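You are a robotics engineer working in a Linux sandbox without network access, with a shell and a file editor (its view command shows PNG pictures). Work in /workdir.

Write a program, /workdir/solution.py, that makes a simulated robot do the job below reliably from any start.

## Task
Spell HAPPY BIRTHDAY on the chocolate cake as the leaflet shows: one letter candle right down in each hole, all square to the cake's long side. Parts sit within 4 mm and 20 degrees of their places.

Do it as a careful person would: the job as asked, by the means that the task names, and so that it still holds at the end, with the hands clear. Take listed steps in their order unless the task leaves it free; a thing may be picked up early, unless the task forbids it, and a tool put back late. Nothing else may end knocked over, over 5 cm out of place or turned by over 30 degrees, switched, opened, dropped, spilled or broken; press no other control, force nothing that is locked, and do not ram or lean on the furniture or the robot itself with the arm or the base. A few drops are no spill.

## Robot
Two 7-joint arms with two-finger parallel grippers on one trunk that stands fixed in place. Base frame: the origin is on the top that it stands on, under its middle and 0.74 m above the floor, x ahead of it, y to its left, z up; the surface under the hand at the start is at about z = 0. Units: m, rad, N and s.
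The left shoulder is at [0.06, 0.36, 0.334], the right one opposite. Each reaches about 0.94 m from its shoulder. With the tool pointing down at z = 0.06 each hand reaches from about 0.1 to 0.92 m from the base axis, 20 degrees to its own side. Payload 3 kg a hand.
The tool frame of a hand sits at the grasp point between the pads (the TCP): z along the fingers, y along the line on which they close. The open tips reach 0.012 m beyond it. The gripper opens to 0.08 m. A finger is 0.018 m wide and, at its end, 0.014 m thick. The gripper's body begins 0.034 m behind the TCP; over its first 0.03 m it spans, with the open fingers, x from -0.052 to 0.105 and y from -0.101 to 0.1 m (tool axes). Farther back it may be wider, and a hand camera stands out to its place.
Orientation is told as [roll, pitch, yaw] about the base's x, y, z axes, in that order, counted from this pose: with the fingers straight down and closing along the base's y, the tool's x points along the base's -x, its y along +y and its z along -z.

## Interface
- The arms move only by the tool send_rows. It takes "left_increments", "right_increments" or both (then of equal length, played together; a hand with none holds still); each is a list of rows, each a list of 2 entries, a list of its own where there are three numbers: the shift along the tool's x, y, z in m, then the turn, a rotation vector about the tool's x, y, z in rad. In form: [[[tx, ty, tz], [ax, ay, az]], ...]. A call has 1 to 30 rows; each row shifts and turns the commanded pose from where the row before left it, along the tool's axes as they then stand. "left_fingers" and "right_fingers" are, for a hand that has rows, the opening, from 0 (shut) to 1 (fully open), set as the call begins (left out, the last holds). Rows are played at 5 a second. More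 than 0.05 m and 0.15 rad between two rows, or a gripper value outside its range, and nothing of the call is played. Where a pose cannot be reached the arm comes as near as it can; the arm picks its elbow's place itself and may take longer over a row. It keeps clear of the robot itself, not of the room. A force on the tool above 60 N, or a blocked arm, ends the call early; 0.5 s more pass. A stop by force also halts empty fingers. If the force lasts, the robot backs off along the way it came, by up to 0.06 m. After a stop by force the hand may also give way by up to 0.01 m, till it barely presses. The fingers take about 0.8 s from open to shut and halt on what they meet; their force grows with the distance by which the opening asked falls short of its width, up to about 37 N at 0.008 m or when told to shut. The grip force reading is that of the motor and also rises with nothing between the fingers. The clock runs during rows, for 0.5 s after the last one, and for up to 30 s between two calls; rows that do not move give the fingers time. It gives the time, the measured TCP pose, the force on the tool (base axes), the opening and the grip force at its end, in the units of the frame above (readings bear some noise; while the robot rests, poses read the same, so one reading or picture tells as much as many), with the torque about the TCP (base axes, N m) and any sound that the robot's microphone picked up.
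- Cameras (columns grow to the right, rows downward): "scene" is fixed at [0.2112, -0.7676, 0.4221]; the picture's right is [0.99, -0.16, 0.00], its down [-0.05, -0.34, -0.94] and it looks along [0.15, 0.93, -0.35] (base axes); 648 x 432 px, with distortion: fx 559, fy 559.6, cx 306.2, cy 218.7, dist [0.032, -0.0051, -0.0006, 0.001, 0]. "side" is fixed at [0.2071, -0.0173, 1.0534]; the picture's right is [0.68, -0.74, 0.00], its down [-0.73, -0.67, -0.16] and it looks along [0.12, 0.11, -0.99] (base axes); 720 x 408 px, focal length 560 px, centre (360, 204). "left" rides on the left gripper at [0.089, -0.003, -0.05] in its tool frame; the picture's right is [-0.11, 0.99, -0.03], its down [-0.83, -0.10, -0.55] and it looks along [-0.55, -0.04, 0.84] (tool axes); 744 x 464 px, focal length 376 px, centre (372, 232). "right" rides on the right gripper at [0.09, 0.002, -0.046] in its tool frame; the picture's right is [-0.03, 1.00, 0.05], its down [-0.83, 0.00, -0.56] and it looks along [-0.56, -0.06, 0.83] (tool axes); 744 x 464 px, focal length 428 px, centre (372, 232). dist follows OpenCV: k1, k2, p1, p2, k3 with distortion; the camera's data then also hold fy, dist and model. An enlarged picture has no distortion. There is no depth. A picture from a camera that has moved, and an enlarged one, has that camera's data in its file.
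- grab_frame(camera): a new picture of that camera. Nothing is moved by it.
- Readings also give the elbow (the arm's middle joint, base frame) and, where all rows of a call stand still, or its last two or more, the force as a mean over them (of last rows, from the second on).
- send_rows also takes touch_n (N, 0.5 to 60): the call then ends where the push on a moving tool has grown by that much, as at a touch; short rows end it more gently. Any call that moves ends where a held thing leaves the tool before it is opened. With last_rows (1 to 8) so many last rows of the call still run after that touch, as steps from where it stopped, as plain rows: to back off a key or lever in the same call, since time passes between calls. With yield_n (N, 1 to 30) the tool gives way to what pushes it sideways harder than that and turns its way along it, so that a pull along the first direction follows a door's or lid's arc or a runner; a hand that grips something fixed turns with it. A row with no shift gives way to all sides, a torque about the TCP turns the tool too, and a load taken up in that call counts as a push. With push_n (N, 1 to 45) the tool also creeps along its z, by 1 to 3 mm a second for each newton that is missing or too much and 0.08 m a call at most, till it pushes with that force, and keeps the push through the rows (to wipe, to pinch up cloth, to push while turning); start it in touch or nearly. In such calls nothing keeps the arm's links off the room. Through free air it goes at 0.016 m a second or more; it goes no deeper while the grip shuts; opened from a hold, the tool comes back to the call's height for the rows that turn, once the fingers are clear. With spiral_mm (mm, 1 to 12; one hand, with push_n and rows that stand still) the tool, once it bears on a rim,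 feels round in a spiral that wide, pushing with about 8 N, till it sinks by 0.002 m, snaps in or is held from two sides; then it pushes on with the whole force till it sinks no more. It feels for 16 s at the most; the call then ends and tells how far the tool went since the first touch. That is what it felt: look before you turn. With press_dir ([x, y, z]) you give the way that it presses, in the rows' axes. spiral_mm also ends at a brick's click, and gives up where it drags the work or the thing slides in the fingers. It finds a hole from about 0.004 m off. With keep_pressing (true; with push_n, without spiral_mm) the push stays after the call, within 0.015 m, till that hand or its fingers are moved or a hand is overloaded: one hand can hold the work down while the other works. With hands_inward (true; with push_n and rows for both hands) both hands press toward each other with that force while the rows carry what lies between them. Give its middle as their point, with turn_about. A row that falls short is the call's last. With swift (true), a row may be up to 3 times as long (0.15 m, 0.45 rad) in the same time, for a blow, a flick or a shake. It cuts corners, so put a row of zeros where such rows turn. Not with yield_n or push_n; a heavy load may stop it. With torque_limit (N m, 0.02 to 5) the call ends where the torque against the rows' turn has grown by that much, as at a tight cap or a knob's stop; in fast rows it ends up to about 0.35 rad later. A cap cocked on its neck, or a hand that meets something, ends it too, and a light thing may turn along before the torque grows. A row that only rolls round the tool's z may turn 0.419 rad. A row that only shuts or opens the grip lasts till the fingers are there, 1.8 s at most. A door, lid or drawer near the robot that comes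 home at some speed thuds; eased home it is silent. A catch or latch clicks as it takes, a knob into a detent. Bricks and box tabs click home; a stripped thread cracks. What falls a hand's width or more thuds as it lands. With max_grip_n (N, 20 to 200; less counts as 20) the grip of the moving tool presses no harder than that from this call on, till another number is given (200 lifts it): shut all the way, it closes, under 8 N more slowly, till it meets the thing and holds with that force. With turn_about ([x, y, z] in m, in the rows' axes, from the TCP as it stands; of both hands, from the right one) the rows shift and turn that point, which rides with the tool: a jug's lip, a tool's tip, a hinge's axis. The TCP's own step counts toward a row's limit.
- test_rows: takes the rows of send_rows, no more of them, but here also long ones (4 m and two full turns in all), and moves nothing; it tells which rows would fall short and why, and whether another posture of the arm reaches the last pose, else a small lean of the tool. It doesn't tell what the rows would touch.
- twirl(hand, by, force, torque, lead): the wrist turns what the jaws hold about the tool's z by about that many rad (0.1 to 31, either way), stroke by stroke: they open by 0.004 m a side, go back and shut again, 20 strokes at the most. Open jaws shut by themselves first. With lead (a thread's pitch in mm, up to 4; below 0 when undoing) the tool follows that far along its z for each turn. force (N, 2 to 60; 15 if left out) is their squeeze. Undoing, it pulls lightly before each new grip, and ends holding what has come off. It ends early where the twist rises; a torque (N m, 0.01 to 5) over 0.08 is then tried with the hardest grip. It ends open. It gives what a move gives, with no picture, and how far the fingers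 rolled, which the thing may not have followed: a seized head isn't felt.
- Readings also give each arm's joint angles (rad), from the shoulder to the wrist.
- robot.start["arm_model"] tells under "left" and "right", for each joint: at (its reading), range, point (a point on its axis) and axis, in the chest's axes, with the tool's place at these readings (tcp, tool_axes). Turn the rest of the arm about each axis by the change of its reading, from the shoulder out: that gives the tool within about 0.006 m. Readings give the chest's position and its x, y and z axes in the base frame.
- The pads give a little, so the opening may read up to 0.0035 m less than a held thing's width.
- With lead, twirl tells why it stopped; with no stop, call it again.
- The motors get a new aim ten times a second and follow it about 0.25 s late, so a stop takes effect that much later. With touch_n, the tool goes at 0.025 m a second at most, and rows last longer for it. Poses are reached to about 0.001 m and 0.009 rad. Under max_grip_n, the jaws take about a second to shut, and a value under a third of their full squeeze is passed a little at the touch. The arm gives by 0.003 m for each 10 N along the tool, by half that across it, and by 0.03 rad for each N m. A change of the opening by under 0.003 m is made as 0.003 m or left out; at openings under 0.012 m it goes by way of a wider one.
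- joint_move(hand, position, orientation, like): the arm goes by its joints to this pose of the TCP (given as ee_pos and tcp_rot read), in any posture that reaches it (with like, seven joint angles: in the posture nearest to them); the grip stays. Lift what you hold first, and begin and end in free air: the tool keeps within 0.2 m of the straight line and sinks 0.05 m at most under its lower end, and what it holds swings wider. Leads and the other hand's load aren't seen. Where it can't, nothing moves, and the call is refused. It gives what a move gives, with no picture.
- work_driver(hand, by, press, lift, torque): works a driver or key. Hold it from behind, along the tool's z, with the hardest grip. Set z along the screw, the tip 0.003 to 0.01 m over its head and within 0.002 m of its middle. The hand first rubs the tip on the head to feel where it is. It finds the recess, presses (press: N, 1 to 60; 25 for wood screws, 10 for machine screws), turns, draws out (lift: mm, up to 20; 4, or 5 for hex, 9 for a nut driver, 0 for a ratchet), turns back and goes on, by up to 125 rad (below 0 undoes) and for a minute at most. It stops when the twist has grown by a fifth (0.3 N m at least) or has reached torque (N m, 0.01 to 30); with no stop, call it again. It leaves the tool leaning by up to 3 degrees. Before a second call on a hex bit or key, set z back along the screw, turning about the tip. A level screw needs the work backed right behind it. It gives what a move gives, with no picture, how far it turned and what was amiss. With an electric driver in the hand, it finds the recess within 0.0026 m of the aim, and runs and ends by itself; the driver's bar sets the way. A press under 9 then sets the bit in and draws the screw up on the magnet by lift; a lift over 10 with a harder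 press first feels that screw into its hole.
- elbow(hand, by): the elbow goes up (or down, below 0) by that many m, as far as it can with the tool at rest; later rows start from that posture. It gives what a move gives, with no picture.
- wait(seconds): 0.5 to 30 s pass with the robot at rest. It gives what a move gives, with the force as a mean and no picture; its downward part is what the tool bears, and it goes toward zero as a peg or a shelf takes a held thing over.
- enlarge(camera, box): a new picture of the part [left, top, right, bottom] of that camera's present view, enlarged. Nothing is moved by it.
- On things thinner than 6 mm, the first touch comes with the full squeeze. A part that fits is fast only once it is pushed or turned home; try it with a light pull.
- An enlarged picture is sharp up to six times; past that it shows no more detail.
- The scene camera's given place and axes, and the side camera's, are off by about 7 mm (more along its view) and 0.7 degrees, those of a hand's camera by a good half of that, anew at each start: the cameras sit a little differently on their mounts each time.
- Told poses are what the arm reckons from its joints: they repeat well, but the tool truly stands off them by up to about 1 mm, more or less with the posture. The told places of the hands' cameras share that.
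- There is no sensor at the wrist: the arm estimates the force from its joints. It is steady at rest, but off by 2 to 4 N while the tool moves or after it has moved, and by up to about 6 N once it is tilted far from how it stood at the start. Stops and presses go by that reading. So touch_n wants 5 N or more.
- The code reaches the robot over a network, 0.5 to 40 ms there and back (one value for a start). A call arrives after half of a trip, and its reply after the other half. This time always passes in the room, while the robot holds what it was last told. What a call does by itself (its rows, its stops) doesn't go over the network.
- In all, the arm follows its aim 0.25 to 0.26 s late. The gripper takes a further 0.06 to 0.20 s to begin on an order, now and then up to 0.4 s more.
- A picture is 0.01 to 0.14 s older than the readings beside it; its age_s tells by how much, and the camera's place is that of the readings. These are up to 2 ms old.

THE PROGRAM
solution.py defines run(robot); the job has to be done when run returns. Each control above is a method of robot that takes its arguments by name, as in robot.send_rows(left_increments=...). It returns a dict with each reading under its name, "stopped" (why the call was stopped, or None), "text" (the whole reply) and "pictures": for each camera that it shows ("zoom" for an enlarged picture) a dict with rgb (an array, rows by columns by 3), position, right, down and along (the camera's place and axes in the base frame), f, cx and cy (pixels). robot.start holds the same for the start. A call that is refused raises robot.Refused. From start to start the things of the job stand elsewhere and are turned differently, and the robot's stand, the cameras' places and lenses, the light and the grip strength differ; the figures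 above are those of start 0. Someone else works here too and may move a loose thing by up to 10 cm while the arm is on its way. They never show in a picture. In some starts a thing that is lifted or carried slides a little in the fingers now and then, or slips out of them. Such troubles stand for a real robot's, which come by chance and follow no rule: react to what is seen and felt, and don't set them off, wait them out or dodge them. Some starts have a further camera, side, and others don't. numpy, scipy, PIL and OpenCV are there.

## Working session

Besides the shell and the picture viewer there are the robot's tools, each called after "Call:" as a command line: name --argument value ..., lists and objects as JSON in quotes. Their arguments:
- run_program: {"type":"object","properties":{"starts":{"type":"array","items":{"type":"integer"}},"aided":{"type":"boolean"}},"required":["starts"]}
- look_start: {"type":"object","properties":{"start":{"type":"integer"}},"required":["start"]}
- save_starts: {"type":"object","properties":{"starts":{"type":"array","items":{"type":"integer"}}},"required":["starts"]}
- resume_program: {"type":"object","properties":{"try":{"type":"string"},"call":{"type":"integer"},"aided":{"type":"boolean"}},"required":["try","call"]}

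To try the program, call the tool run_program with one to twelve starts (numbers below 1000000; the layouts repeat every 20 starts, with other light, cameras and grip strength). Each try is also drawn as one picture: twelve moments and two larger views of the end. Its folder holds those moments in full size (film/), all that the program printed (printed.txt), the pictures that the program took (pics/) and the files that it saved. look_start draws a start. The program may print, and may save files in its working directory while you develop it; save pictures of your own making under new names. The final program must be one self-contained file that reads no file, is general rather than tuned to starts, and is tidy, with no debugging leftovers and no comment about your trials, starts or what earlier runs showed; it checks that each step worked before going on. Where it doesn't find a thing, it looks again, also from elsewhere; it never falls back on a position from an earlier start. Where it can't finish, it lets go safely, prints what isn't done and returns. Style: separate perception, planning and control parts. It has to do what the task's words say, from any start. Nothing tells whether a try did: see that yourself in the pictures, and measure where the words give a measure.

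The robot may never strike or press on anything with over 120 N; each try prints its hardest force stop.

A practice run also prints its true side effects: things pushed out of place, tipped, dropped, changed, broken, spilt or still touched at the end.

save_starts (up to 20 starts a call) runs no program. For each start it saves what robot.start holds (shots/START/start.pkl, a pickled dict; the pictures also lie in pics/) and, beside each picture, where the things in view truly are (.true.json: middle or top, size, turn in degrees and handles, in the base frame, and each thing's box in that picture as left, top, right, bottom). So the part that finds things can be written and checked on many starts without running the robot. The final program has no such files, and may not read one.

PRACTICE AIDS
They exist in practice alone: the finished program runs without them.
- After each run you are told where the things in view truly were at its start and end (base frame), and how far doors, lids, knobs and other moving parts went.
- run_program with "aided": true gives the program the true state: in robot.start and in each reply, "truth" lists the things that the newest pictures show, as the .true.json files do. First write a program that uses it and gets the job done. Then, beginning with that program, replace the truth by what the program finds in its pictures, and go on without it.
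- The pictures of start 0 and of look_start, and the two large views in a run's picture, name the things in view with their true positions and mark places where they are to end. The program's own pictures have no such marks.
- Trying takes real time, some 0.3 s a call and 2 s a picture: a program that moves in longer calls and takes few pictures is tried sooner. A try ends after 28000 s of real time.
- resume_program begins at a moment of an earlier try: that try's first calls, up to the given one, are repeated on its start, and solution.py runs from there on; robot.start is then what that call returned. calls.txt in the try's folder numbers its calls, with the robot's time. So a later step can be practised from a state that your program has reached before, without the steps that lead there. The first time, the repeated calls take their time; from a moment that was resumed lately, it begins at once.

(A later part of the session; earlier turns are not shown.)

```bash
cd /workdir && wc -l src/*.py tmp/devtail.py && cat build.sh && cat src/a_head.py src/b_models.py
```

```text
  116 src/a_head.py
  196 src/b_models.py
   73 src/c1_pic.py
  151 src/c2_cake.py
  214 src/c3_candle.py
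   85 src/c4_stand.py
  216 src/d_plan.py
  207 src/e_choose.py
  107 src/f_control.py
  261 src/g_job.py
   72 tmp/devtail.py
 1698 total
#!/bin/bash
cd /workdir
cat src/*.py > solution.py
[ "$1" = dev ] && cat tmp/devtail.py >> solution.py
python -c "import ast;ast.parse(open('/workdir/solution.py').read())"; wc -l solution.py
"""Spell HAPPY BIRTHDAY on the cake with the letter candles.

One hand carries a candle while the other hand's camera watches. Both cameras measure the spike
against the rings on the cake, and the spike is then led down into its hole.

Parts: geometry, models of the things, perception, planning, control, and the job itself.
"""
from collections import Counter
from dataclasses import dataclass, field, replace
from itertools import combinations, product

import cv2
import numpy as np
from scipy.optimize import least_squares, linear_sum_assignment
from scipy.sparse.csgraph import dijkstra
from scipy.spatial.transform import Rotation

HANDS = ("left", "right")
OTHER = {"left": "right", "right": "left"}
SIDE = {"left": 1.0, "right": -1.0}
MM = 0.001
X, Y, Z = np.eye(3)
TOOL_DOWN = np.diag([-1.0, 1.0, -1.0])


class Setback(Exception):
    """A step did not work; the job takes stock and tries again."""


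# ======================================================================================
# Geometry
# ======================================================================================

def unit(v):
    v = np.asarray(v, float)
    return v / np.maximum(np.linalg.norm(v, axis=-1, keepdims=True), 1e-12)


def turn(rotvec):
    return Rotation.from_rotvec(rotvec).as_matrix()


def rotvec_of(matrix):
    return Rotation.from_matrix(matrix).as_rotvec()


def angle_between(a, b):
    return float(np.arccos(np.clip(unit(a) @ unit(b), -1, 1)))


def swing(a, b):
    """The smallest rotation that takes direction a to direction b."""
    return turn(unit(np.cross(a, b)) * angle_between(a, b))


def direction(azimuth, elevation):
    return np.array([np.cos(azimuth) * np.cos(elevation), np.sin(azimuth) * np.cos(elevation), np.sin(elevation)])


class Pose:
    """A rigid transform: rotation R, then shift p."""

    def __init__(self, p=(0, 0, 0), R=np.eye(3)):
        self.p, self.R = np.array(p, float), np.array(R, float)

    def __matmul__(self, other):
        return Pose(self(other.p), self.R @ other.R)

    def __call__(self, points):
        return np.asarray(points) @ self.R.T + self.p

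    def inv(self):
        return Pose(-self.R.T @ self.p, self.R.T)

    def local(self, points):
        return (np.asarray(points) - self.p) @ self.R

    def shifted(self, shift):
        return Pose(self.p + shift, self.R)

    def nudged(self, twist):
        """Moved by (shift, rotation vector) in its own axes."""
        return self @ Pose(twist[:3], turn(twist[3:6]))


@dataclass
class Box:
    pose: Pose
    half: np.ndarray

    @staticmethod
    def between(frame, low, high):
        low, high = np.asarray(low, float), np.asarray(high, float)
        return Box(frame @ Pose((low + high) / 2), np.abs(high - low) / 2)

    def distance(self, points):
        d = np.abs(self.pose.local(points)) - self.half
        return np.linalg.norm(np.maximum(d, 0), axis=-1) + np.minimum(d.max(axis=-1), 0)

    def hides(self, eye, points):
        """For each point, whether the box lies on the line of sight to it."""
        start = self.pose.local(eye)
        step = self.pose.local(points) - start
        step = np.where(np.abs(step) < 1e-9, 1e-9, step)
        a, b = (-self.half - start) / step, (self.half - start) / step
        enter, leave = np.minimum(a, b).max(axis=-1), np.maximum(a, b).min(axis=-1)
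        return (enter < leave) & (enter < 1) & (leave > 0)


def hidden(eye, points, boxes):
    mask = np.zeros(np.shape(points)[:-1], bool)
    for box in boxes:
        mask |= box.hides(eye, points)
    return mask


# ======================================================================================
# Models of the things. Sizes are nominal; one scale, measured on the cake, applies to all.
# ======================================================================================

GREETING = "HAPPYBIRTHDAY"                  # in the order of the leaflet's steps
WORK_CENTRE = np.array([0.35, 0, 0.065])    # the middle of the table in front of the robot, at a cake's height

# Cake frame: origin in the middle of its top, x to the reader's right, y away from the reader.
HOLES = np.array([(30 * (k - 2), 32, 0) for k in range(5)] + [(30 * (k - 3.5), -32, 0) for k in range(8)]) * MM
RING_INNER, RING_OUTER = 2.6 * MM, 5.3 * MM
BORDER, INSIDE_BORDER = (np.array([(t, side * (75.6 - inset), 0) for t in range(-110, 111, 20) for side in (-1, 1)]
                                  + [(side * (128.7 - inset), t, 0) for t in range(-56, 57, 14) for side in (-1, 1)]) * MM
                         for inset in (0, 9))
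CAKE_HEIGHT, CAKE_DEPTH = 66.8 * MM, 24.8 * MM
STAND_HEIGHT, STAND_DEPTH = 26 * MM, 19.5 * MM
LEAFLET_SIZE = (0.42, 0.315)                # at the most

# Candle frame: origin at the spike's tip, z up the spike, x to the reader's right.
SPIKE_LENGTH, SPIKE_RADIUS, POINT_LENGTH, POINT_RADIUS = 30 * MM, 1.7 * MM, 4 * MM, 0.3 * MM
LETTER_HEIGHT, LETTER_THICKNESS, STROKE_RADIUS = 32 * MM, 9 * MM, 3.5 * MM


def bowl(u, v, width, height):
    return [(u + width * np.sin(t), v + height * np.cos(t)) for t in np.linspace(0, np.pi, 8)]


STEM = [(-9, 0), (-9, 25)]
STROKES = {                                 # middle lines of the strokes, in mm
    "H": [STEM, [(9, 0), (9, 25)], [(-9, 12), (9, 12)]],
    "A": [[(-9.5, 0), (0, 25), (9.5, 0)], [(-7, 6), (7, 6)]],
    "P": [STEM + bowl(2, 18, 7, 7) + [(-9, 11)]],
    "Y": [[(0, 0), (0, 12.5)], [(-9, 25), (0, 12.5), (9, 25)]],
    "B": [STEM + bowl(1, 19, 6, 6) + [(-9, 13)], [(-9, 13)] + bowl(2.5, 6.5, 6.5, 6.5) + [(-9, 0)]],
    "I": [[(0, 0), (0, 25)], [(-5, 0), (5, 0)], [(-5, 25), (5, 25)]],
    "R": [STEM + bowl(2, 18, 7, 7) + [(-9, 11)], [(0, 11), (9, 0)]],
    "T": [[(0, 0), (0, 25)], [(-9, 25), (9, 25)]],
    "D": [STEM + bowl(-2, 12.5, 11, 12.5) + [(-9, 0)]],
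}
SYMMETRIC = "HAYIT"                         # these read the same from both sides

# Colours as (log red/green, log blue/green). The white D counts as grey.
GREY, WOOD, CHOCOLATE = (0.0, 0.0), (0.21, -0.3), (0.32, -0.08)
COLOURS = {"H": (0.47, 0.19), "A": (0.15, -0.85), "P": (-0.45, 0.26), "Y": (-0.5, -0.52), "B": (0.5, -0.62),
           "I": (0.27, 0.54), "R": (0.92, 0.02), "T": (-0.85, -0.04), "D": GREY}


class Shape:
    """The solid of one letter candle."""

    def __init__(self, letter, scale):
        self.letter, self.scale = letter, scale
        self.radius, self.half_thickness = STROKE_RADIUS * scale, LETTER_THICKNESS * scale / 2
        self.length = (SPIKE_LENGTH + LETTER_HEIGHT) * scale
        self.middle = (SPIKE_LENGTH + LETTER_HEIGHT / 2) * scale * Z
        lines = [np.array([(u * MM, 0, v * MM + SPIKE_LENGTH + STROKE_RADIUS) for u, v in line]) * scale
                 for line in STROKES[letter]]
        self.corners = np.unique(np.vstack(lines), axis=0)
        self.segments = np.array([pair for line in lines for pair in zip(line, line[1:])])
        self.half_width = self.corners[:, 0].max() + self.radius
        circle = np.array([(np.cos(t), 0, np.sin(t)) for t in np.arange(20) * np.pi / 10])
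        disc = np.vstack([circle * self.radius + side * self.half_thickness * Y for side in (-1, 1)])
        self.pieces = (self.segments[:, :, None] + disc).reshape(len(self.segments), -1, 3)
        rim = [(corner, normal) for corner in self.corners for normal in circle]
        for a, b in self.segments:
            count = int(np.linalg.norm(b - a) / (1.1 * MM)) + 1
            rim += [(a + (b - a) * (k + 0.5) / count, side * unit(np.cross(b - a, Y)))
                    for k in range(count) for side in (-1, 1)]
        bases, normals = np.array(rim).transpose(1, 0, 2)
        outer = self.on_outline(bases + self.radius * normals)
        self.rim, self.rim_normals = (bases + self.radius * normals)[outer], normals[outer]

    def on_outline(self, points):
        a, span = self.segments[:, 0], self.segments[:, 1] - self.segments[:, 0]
        t = np.clip(np.sum((points[:, None] - a) * span, -1) / np.sum(span ** 2, -1), 0, 1)
        return np.linalg.norm(points[:, None] - a - t[..., None] * span, axis=-1).min(1) > 0.995 * self.radius

    def letter_edges(self, eye):
        """Points where the letter's surface turns away from the eye, with their outward directions."""
        points, tangents, outward = [], [], []
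        for side in (-1, 1):
            rim = self.rim + side * self.half_thickness * Y
            edge = (np.sum((eye - rim) * self.rim_normals, 1) > 0) != (side * eye[1] > self.half_thickness)
            points.append(rim[edge])
            tangents.append(np.cross(self.rim_normals[edge], Y))
            outward.append(self.rim_normals[edge] + side * Y)
            normals = side * unit(np.cross(eye - self.corners, Y))
            outer = self.on_outline(self.corners + self.radius * normals)
            for depth in np.linspace(-0.8, 0.8, 7) * self.half_thickness:
                points.append((self.corners + self.radius * normals)[outer] + depth * Y)
                tangents.append(np.tile(Y, (outer.sum(), 1)))
                outward.append(normals[outer])
        points = np.vstack(points)
        normals = unit(np.cross(np.vstack(tangents), eye - points))
        return points, normals * np.sign(np.sum(normals * np.vstack(outward), 1, keepdims=True))

    def spike_edges(self, eye):
        heights = np.r_[np.linspace(0.1, 0.9, 8) * POINT_LENGTH, np.linspace(POINT_LENGTH + MM, SPIKE_LENGTH, 26)]
        radii = np.interp(heights, [0, POINT_LENGTH], [POINT_RADIUS, SPIKE_RADIUS])[:, None] * self.scale
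        taper = np.where(heights < POINT_LENGTH, (SPIKE_RADIUS - POINT_RADIUS) / POINT_LENGTH, 0)[:, None]
        axis = heights[:, None] * self.scale * Z
        toward = unit(eye * [1, 1, 0])
        lean = np.clip(taper * (eye - axis)[:, 2:] / max(eye @ toward, MM), -0.95, 0.95)
        radial = np.vstack([lean * toward + side * np.sqrt(1 - lean ** 2) * np.cross(Z, toward) for side in (-1, 1)])
        twice = (2, 1)
        return np.tile(axis, twice) + np.tile(radii, twice) * radial, unit(radial - np.tile(taper, twice) * Z)


@dataclass(eq=False)
class Candle:
    shape: Shape
    pose: Pose
    colour: np.ndarray

    @property
    def letter(self):
        return self.shape.letter

    @property
    def middle(self):
        return self.pose(self.shape.middle)

    @property
    def upright(self):
        return self.pose.R[2, 2] > 0.9

    def box(self, margin=0.0, wick=0.0):
        half = np.array([self.shape.half_width, self.shape.half_thickness, LETTER_HEIGHT * self.shape.scale / 2]) + margin
        return Box.between(self.pose, self.shape.middle - half, self.shape.middle + half + wick * Z)

    def turned(self, rotvec):
        """Its pose after a turn about the letter's middle, in its own axes."""
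        R = self.pose.R @ turn(rotvec)
        return Pose(self.middle - R @ self.shape.middle, R)


@dataclass
class Cake:
    pose: Pose
    scale: float

    @property
    def holes(self):
        return self.pose(HOLES * self.scale)

    @property
    def table_height(self):
        return self.pose.p[2] - CAKE_HEIGHT * self.scale

    def box(self):
        """The cake up to the top of its piped border."""
        return Box.between(self.pose, np.array([-0.141, -0.088, -CAKE_HEIGHT]) * self.scale,
                           np.array([0.141, 0.088, 0.006]) * self.scale)



    def seat(self, hole):
        """The pose of a candle that is right down in this hole."""
        return self.pose @ Pose((HOLES[hole] - CAKE_DEPTH * Z) * self.scale)


@dataclass
class Scene:
    """What is known of the things on the table."""

    cake: Cake = None
    leaflet: Box = None
    stands: list = field(default_factory=list)
    loose: list = field(default_factory=list)       # candles that are still to be set
    placed: dict = field(default_factory=dict)      # candles on the cake, by hole
    colours: dict = field(default_factory=COLOURS.copy)
    wood: tuple = WOOD
    chocolate: tuple = CHOCOLATE

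    @property
    def backgrounds(self):
        return [self.wood, self.chocolate]

    @property
    def empty_holes(self):
        return [hole for hole in range(len(HOLES)) if hole not in self.placed]

    def things(self, without=None):
        """Boxes round the leaflet and the candles."""
        candles = [candle for candle in [*self.loose, *self.placed.values()] if candle is not without]
        return [self.leaflet] * bool(self.leaflet) + [candle.box(MM, wick=4 * MM) for candle in candles]


def hand_boxes(tool, opening, mount):
    """Boxes round the fingers, the gripper, the wrist and, last, the camera."""
    boxes = [Box.between(tool, [-0.0115, side * opening / 2, top], [0.0115, side * (opening / 2 + thickness), bottom])
             for side in (-1, 1) for top, bottom, thickness in ((-0.012, 0.0125, 0.017), (-0.04, -0.005, 0.028))]
    return boxes + [Box.between(tool, [-0.03, -0.103, -0.11], [0.03, 0.103, -0.034]),
                    Box.between(tool, [-0.07, -0.07, -0.33], [0.07, 0.07, -0.1]),
                    Box.between(tool @ mount, [-0.022, -0.022, -0.04], [0.022, 0.022, 0.004])]
```

```bash
cd /workdir && cat src/f_control.py src/g_job.py
```

```text
# ======================================================================================
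# Control
# ======================================================================================

class Rig:
    """The two arms: their readings and their moves."""

    def __init__(self, robot):
        self.robot, self.reading = robot, robot.start
        chest = Pose(self.reading["chest position"])
        self.chain = {hand: Chain(robot.start["arm_model"][hand], chest) for hand in HANDS}
        self.aim = {hand: self.tool(hand) for hand in HANDS}        # the commanded poses, which rows add to

    def tool(self, hand):
        R = Rotation.from_euler("xyz", self.reading[hand + "_tcp_rot"]).as_matrix() @ TOOL_DOWN
        return Pose(self.reading[hand + "_ee_pos"], R)

    def joints(self, hand):
        return np.array(self.reading[hand + "_joint angles"])

    def width(self, hand):
        return self.reading[hand + "_width"]

    def order(self, control, hand, goal, arguments):
        """Gives an order that should bring the tool to the goal, and checks that it did."""
        try:
            self.reading = control(**arguments)
        except self.robot.Refused as refusal:
            raise Setback(f"the {hand} arm refused a move: {refusal}")
        miss = goal.inv() @ self.tool(hand)
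        if self.reading["stopped"] or np.linalg.norm(miss.p) > 4 * MM or np.linalg.norm(rotvec_of(miss.R)) > 0.04:
            self.aim[hand] = self.tool(hand)
            raise Setback(f"the {hand} arm fell short: {self.reading['stopped'] or 'out of reach'}")
        self.aim[hand] = goal

    def rows_to(self, hand, goal, speed):
        start = self.aim[hand]
        shift, rotation = goal.p - start.p, rotvec_of(start.R.T @ goal.R)
        count = int(np.clip(np.ceil(max(5 * np.linalg.norm(shift) / speed, np.linalg.norm(rotation) / 0.06)), 1, 30))
        return {hand + "_increments": [[((start.R @ turn(rotation * k / count)).T @ shift / count).tolist(),
                                        (rotation / count).tolist()] for k in range(count)]}

    def can_reach(self, hand, goal):
        return "every row is in reach" in self.robot.test_rows(**self.rows_to(hand, goal, 0.06))["text"]

    def line(self, hand, goal, speed=0.08, **options):
        self.order(self.robot.send_rows, hand, goal, {**self.rows_to(hand, goal, speed), **options})

    def fingers(self, hand, opening, **options):
        rest = {hand + "_increments": [[[0, 0, 0], [0, 0, 0]]] * 4, hand + "_fingers": opening / 0.08}
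        self.order(self.robot.send_rows, hand, self.aim[hand], {**rest, **options})

    def hop(self, hand, posture):
        goal = self.chain[hand].pose(posture)
        angles = Rotation.from_matrix(goal.R @ TOOL_DOWN).as_euler("xyz")
        self.order(self.robot.joint_move, hand, goal,
                   dict(hand=hand, position=goal.p.tolist(), orientation=angles.tolist(), like=posture.tolist()))

    def follow(self, hand, path):
        """Goes along a path of postures in short hops; gives up, with False, where the arm strays from it."""
        stages = []
        for a, b in zip(path, path[1:]):
            hops = int(np.abs((b - a) * [1, 1, 1, 1, 0.6, 0.8, 0.4]).max() / 0.7) + 1
            stages += list(np.linspace(a, b, hops + 1)[1:])
        for posture in stages:
            self.hop(hand, posture)
            if posture is not stages[-1] and np.abs(self.joints(hand) - posture).max() > 0.3:
                return False
        return True


class Eyes:
    """The two hand cameras."""

    def __init__(self, rig):
        self.rig = rig
        self.lens = {hand: rig.robot.start["pictures"][hand] for hand in HANDS}
        self.told_mount = {hand: rig.tool(hand).inv() @ told_camera(self.lens[hand]) for hand in HANDS}
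        self.correction = {hand: Pose() for hand in HANDS}

    def mount(self, hand):
        return self.told_mount[hand] @ self.correction[hand]

    def preview(self, hand, tool, opening):
        """The geometry of the picture that the camera would take with the tool at this pose."""
        lens = self.lens[hand]
        return Picture(lens["rgb"], tool @ self.mount(hand), lens["f"], np.array([lens["cx"], lens["cy"]]) - 0.5, hand,
                       hand_boxes(tool, opening, self.mount(hand))[:-2])

    def look(self, hand, backgrounds=(), at=None):
        """A new picture, enlarged to just hold the given points."""
        rig, other = self.rig, OTHER[hand]
        whole = self.preview(hand, rig.tool(hand), rig.width(hand))
        size = np.array(whole.rgb.shape[1::-1])
        pixels = np.array([(0, 0), size]) if at is None else whole.project(at).clip(0, size)
        half = size * max((np.ptp(pixels, axis=0) / size).max(), 1 / 6) / 2
        if half[0] > 0.45 * size[0]:
            shot = rig.robot.grab_frame(camera=hand)["pictures"][hand]
        else:
            middle = np.clip((pixels.min(0) + pixels.max(0)) / 2, half, size - half)
            shot = rig.robot.enlarge(camera=hand, box=np.r_[middle - half, middle + half].tolist())["pictures"]["zoom"]
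        return Picture(shot["rgb"], told_camera(shot) @ self.correction[hand], shot["f"],
                       np.array([shot["cx"], shot["cy"]]) - 0.5, hand,
                       whole.blinds + hand_boxes(rig.tool(other), rig.width(other), self.mount(other)),
                       colour_cast(shot["rgb"], [GREY, *backgrounds]))


# ======================================================================================
# The job
# ======================================================================================

def around(points, reach):
    return (np.reshape(points, (-1, 1, 3)) + reach * np.vstack([np.eye(3), -np.eye(3)])).reshape(-1, 3)


class Job:
    ATTEMPTS = 2        # for each letter

    def __init__(self, robot):
        self.rig = Rig(robot)
        self.eyes = Eyes(self.rig)
        self.scene = Scene()
        self.planner = Planner(self.rig, self.eyes, self.scene)
        self.load = None
        self.calibrated = False
        self.surveys = 0

    # ----- getting about

    def travel(self, hand, posture):
        for _ in range(6):
            path = self.planner.route(hand, posture, self.load)
            if path is None:
                break
            if self.rig.follow(hand, path):
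                return
        raise Setback(f"the {hand} arm found no clear way")

    def rest(self, hand):
        if np.linalg.norm(self.rig.tool(hand).p - self.rig.chain[hand].pose(REST).p) > 0.01:
            self.travel(hand, REST)

    def go_alone(self, hand, posture):
        self.rest(OTHER[hand])
        self.travel(hand, posture)

    def rise(self, hand, height):
        """Straight up to this height, or as near to it as the arm can."""
        aim = self.rig.aim[hand]
        for share in (1, 0.7, 0.45, 0.25):
            goal = aim.shifted(share * (height - aim.p[2]) * Z)
            if height > aim.p[2] and self.rig.can_reach(hand, goal):
                return self.rig.line(hand, goal)

    def look(self, hand, at=None):
        return self.eyes.look(hand, self.scene.backgrounds if self.scene.stands else (), at)

    def look_around(self, views, at):
        pictures = []
        for hand, posture in views:
            self.go_alone(hand, posture)
            pictures.append(self.look(hand, at))
        return pictures

    # ----- taking stock

    def take_stock(self):
        """Finds the cake, the leaflet, the stands and the candles that are still to be set."""
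        scene, attempt = self.scene, self.surveys
        self.surveys += 1
        overviews = self.look_around([(hand, q) for hand in HANDS for q in self.planner.overviews(hand, attempt)], None)
        overviews = self.survey_cake(overviews, attempt)
        covers = [scene.leaflet, scene.cake.box()]
        scene.stands, wood = find_stands(overviews, scene.cake, covers)
        if not scene.placed:
            scene.wood, scene.chocolate = wood, chocolate_tint(overviews, scene.cake)
        self.survey_candles(covers, attempt)

    def fit_cake(self, pictures, tolerance):
        """Fits the cake, and at first the cameras' mounts too; gives the pictures with their cameras put right."""
        scene = self.scene
        scene.cake, shifts = adjust_cake(pictures, scene.cake, scene.empty_holes, tolerance, not self.calibrated)
        for hole, candle in scene.placed.items():
            candle.pose = scene.cake.seat(hole)
        for hand in HANDS:
            self.eyes.correction[hand] = self.eyes.correction[hand] @ shifts[hand]
        return [picture.remounted(shifts[picture.hand]) for picture in pictures]

    def survey_cake(self, overviews, attempt):
        scene = self.scene
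        centre, scales = WORK_CENTRE, np.arange(0.86, 1.13, 0.02)
        if self.calibrated:
            centre, scales = np.array([*WORK_CENTRE[:2], scene.cake.pose.p[2]]), [scene.cake.scale]
        score, cake = max((find_cake(picture, centre, scales, scene.empty_holes) for picture in overviews),
                          key=lambda entry: entry[0], default=(0, None))
        if score < 1.3:
            raise Setback("the cake was not found")
        scene.cake = cake
        overviews = self.fit_cake(overviews, 14 * MM)
        self.survey_leaflet(overviews)
        if not self.calibrated:
            stations = ((62, 0.26), (70, 0.32))
            views = [view for hand in HANDS[::-1] for view in self.planner.views_around([hand], cake.pose.p, 3, stations, attempt)]
            overviews = self.fit_cake(overviews + self.look_around(views, None), 10 * MM)[:len(overviews)]
            self.survey_leaflet(overviews)
            self.calibrated = True
        return overviews

    def survey_leaflet(self, overviews):
        leaflet = find_leaflet(stereo_points(overviews), self.scene.cake)
        if not leaflet:
            raise Setback("the leaflet was not found")
        self.scene.leaflet = leaflet

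    def survey_candles(self, covers, attempt):
        scene, scale, sightings = self.scene, self.scene.cake.scale, []
        for stand in scene.stands:
            middle = stand.pose.p + 0.03 * Z
            views = self.planner.views_around(HANDS, middle, 3, ((58, 0.3), (58, 0.4), (45, 0.5)), attempt)
            corners = middle + (np.array(list(product((-1, 1), repeat=3))) * stand.half) @ stand.pose.R.T
            pictures = self.look_around(views, corners)
            sightings += [(*spot, pictures) for spot in find_spots(pictures, stand, scale, scene.wood, covers)]
        letters = [GREETING[hole] for hole in scene.empty_holes]
        if self.load:
            letters.remove(self.load.candle.letter)
        scene.loose = read_spots(sightings, letters, scene.colours, scale, scene.backgrounds, covers)
        if len(scene.loose) == len(GREETING):
            scene.colours = {candle.letter: candle.colour for candle in scene.loose}

    # ----- handling a candle

    def fetch(self, hole):
        """Takes a candle for this hole out of its stand."""
        rig, scene = self.rig, self.scene
        load, descent = self.planner.picking(hole)
        if not load:
            raise Setback(f"no {GREETING[hole]} was found within reach")
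        hand, candle = load.hand, load.candle
        self.go_alone(hand, descent.posture)
        top = rig.aim[hand]
        if not rig.can_reach(hand, descent.bottom):
            raise Setback(f"the {hand} arm can't get down to the {candle.letter}")
        for height in (0.032, 0):
            picture = self.look(hand, around(candle.middle, 0.04))
            fit = relocate(candle, [picture], scene.backgrounds, scene.things(candle), (5 * MM, 5 * MM, 0), (0,),
                           (0.005, 0.005, 0.0003, 0.005, 0.005, 0.1))
            if fit.support < 0.4:
                raise Setback(f"the {candle.letter} is no longer where it was")
            candle.pose = fit.pose
            rig.line(hand, (straightened(candle) @ load.held.inv()).shifted(height * Z))
        rig.fingers(hand, 0, max_grip_n=GRIP_FORCE)
        if abs(rig.width(hand) - 2 * candle.shape.half_thickness) > 3 * MM:
            rig.fingers(hand, FACE_OPENING)
            raise Setback(f"the fingers didn't close on the {candle.letter}")
        self.load = load
        scene.loose.remove(candle)
        rig.line(hand, rig.aim[hand].shifted(0.028 * Z), speed=0.025)
        rig.line(hand, top)

    def look_at_hole(self, hand, hole, also):
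        """A picture of the hole and these points, with its camera set by the rings that it shows."""
        scene, cake = self.scene, self.scene.cake
        target = cake.holes[hole]
        picture = self.look(hand, np.vstack([around(target, 0.03), also]))
        covers = scene.things()
        if self.load:
            covers.append(self.carried().box(2 * MM))
        expected = [number for number in scene.empty_holes if np.linalg.norm(cake.holes[number] - target) < 0.07
                    and picture.sees(cake.holes[number] + 1.3 * RING_RIM, covers).all()]
        pixels, numbers = match_rings(picture, cake, scene.empty_holes, target, 0.08, 3.5 * MM)
        if len(numbers) < len(expected) / 2 or not border_in_place(picture, cake, covers):
            raise Setback("the cake is no longer where it was")
        return registered(picture, cake.holes[numbers], pixels, target)

    def carried(self):
        return replace(self.load.candle, pose=self.rig.tool(self.load.hand) @ self.load.held)

    def measure_load(self, hole):
        """Measures, with both cameras, how the candle sits in the fingers."""
        load, tool, candle = self.load, self.rig.tool(self.load.hand), self.carried()
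        for reach, slide, pivot in ((0.03, 6 * MM, 0.2), (0.06, 14 * MM, 1.0)):
            pictures = [self.look_at_hole(hand, hole, around([candle.pose.p, candle.middle], reach)) for hand in HANDS]
            fit = locate_held(candle, tool, pictures, self.scene.backgrounds, self.scene.things(), slide, pivot)
            if min(fit.spike_support) > 0.5:
                load.held = tool.inv() @ fit.pose
                return
        raise Setback(f"the spike of the {candle.letter} doesn't show clearly")

    def plant(self, hole):
        """Sets the carried candle in its hole."""
        rig, scene, load = self.rig, self.scene, self.load
        hand, ring = load.hand, scene.cake.holes[hole]
        descent, seat = self.planner.placing(load, hole, rig.joints(hand))
        if descent.posture is None:
            raise Setback(f"the {hand} arm can't reach the hole for the {load.candle.letter}")
        self.go_alone(hand, descent.posture)
        top = rig.aim[hand]
        watch = self.planner.watch_posture(load, descent.bottom, rig.joints(hand), ring)
        if watch is None:
            raise Setback("the free hand has no view of the spike")
        self.travel(OTHER[hand], watch)
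        self.look_at_hole(hand, hole, around(ring, 0.2))
        rig.line(hand, descent.bottom)
        self.measure_load(hole)
        self.insert(seat, ring[2] - seat.p[2])
        rig.line(hand, Pose([*rig.aim[hand].p[:2], top.p[2]], rig.aim[hand].R))
        candle = replace(load.candle, pose=seat)
        pictures = [self.look(camera, around(candle.middle, 0.045)) for camera in HANDS]
        if not self.is_seated(candle, hole, pictures):
            raise Setback(f"the {candle.letter} doesn't sit right")
        scene.placed[hole] = candle

    def insert(self, seat, depth):
        """Leads the spike into the hole and lets go just short of the bottom, so as not to press on it."""
        rig, hand, held = self.rig, self.load.hand, self.load.held
        rig.line(hand, seat.shifted((depth + 8 * MM) * Z) @ held.inv(), speed=0.04)
        for height, speed in ((depth + 2.5 * MM, 0.015), (depth - 6 * MM, 0.006), (3 * MM, 0.015)):
            place = seat.p + height * Z - rig.tool(hand).R @ held.p
            rig.line(hand, Pose(place, rig.aim[hand].R), speed, touch_n=5)
        rig.fingers(hand, FACE_OPENING)
        self.load = None

    def is_seated(self, candle, hole, pictures):
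        fit = relocate(candle, pictures, self.scene.backgrounds, self.scene.things(candle), (3 * MM, 3 * MM, 8 * MM),
                       range(-30, 31, 10), (0.003, 0.003, 0.01, 0.04, 0.04, 0.5))
        off = candle.pose.inv() @ fit.pose
        return fit.support > 0.4 and abs(off.p[2]) < 2.5 * MM and np.linalg.norm(rotvec_of(off.R)) < np.radians(12)

    # ----- the whole

    def get_clear(self):
        """After a setback: checks what the hands still hold, and raises them."""
        if self.load and self.rig.width(self.load.hand) < 2 * MM:
            self.load = None
        for hand in HANDS:
            if not (self.load and self.load.hand == hand):
                self.rig.fingers(hand, FACE_OPENING)
            self.rise(hand, 0.2 if self.scene.leaflet else 0.36)

    def set_letter(self, hole):
        self.planner.tried.clear()
        for attempt in range(self.ATTEMPTS):
            try:
                if attempt or not self.surveys:
                    self.get_clear()
                    self.take_stock()
                if not self.load:
                    self.fetch(hole)
                self.plant(hole)
                return True
            except Setback as setback:
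                print(f"Letter {hole + 1} ({GREETING[hole]}): {setback}")
        return False

    def run(self):
        for hole in range(len(GREETING)):
            if not self.set_letter(hole):
                break
        for hand in HANDS:
            self.rest(hand)
        print("Not set:", [GREETING[hole] for hole in self.scene.empty_holes])


GRIP_FORCE = 20


def run(robot):
    Job(robot).run()
```

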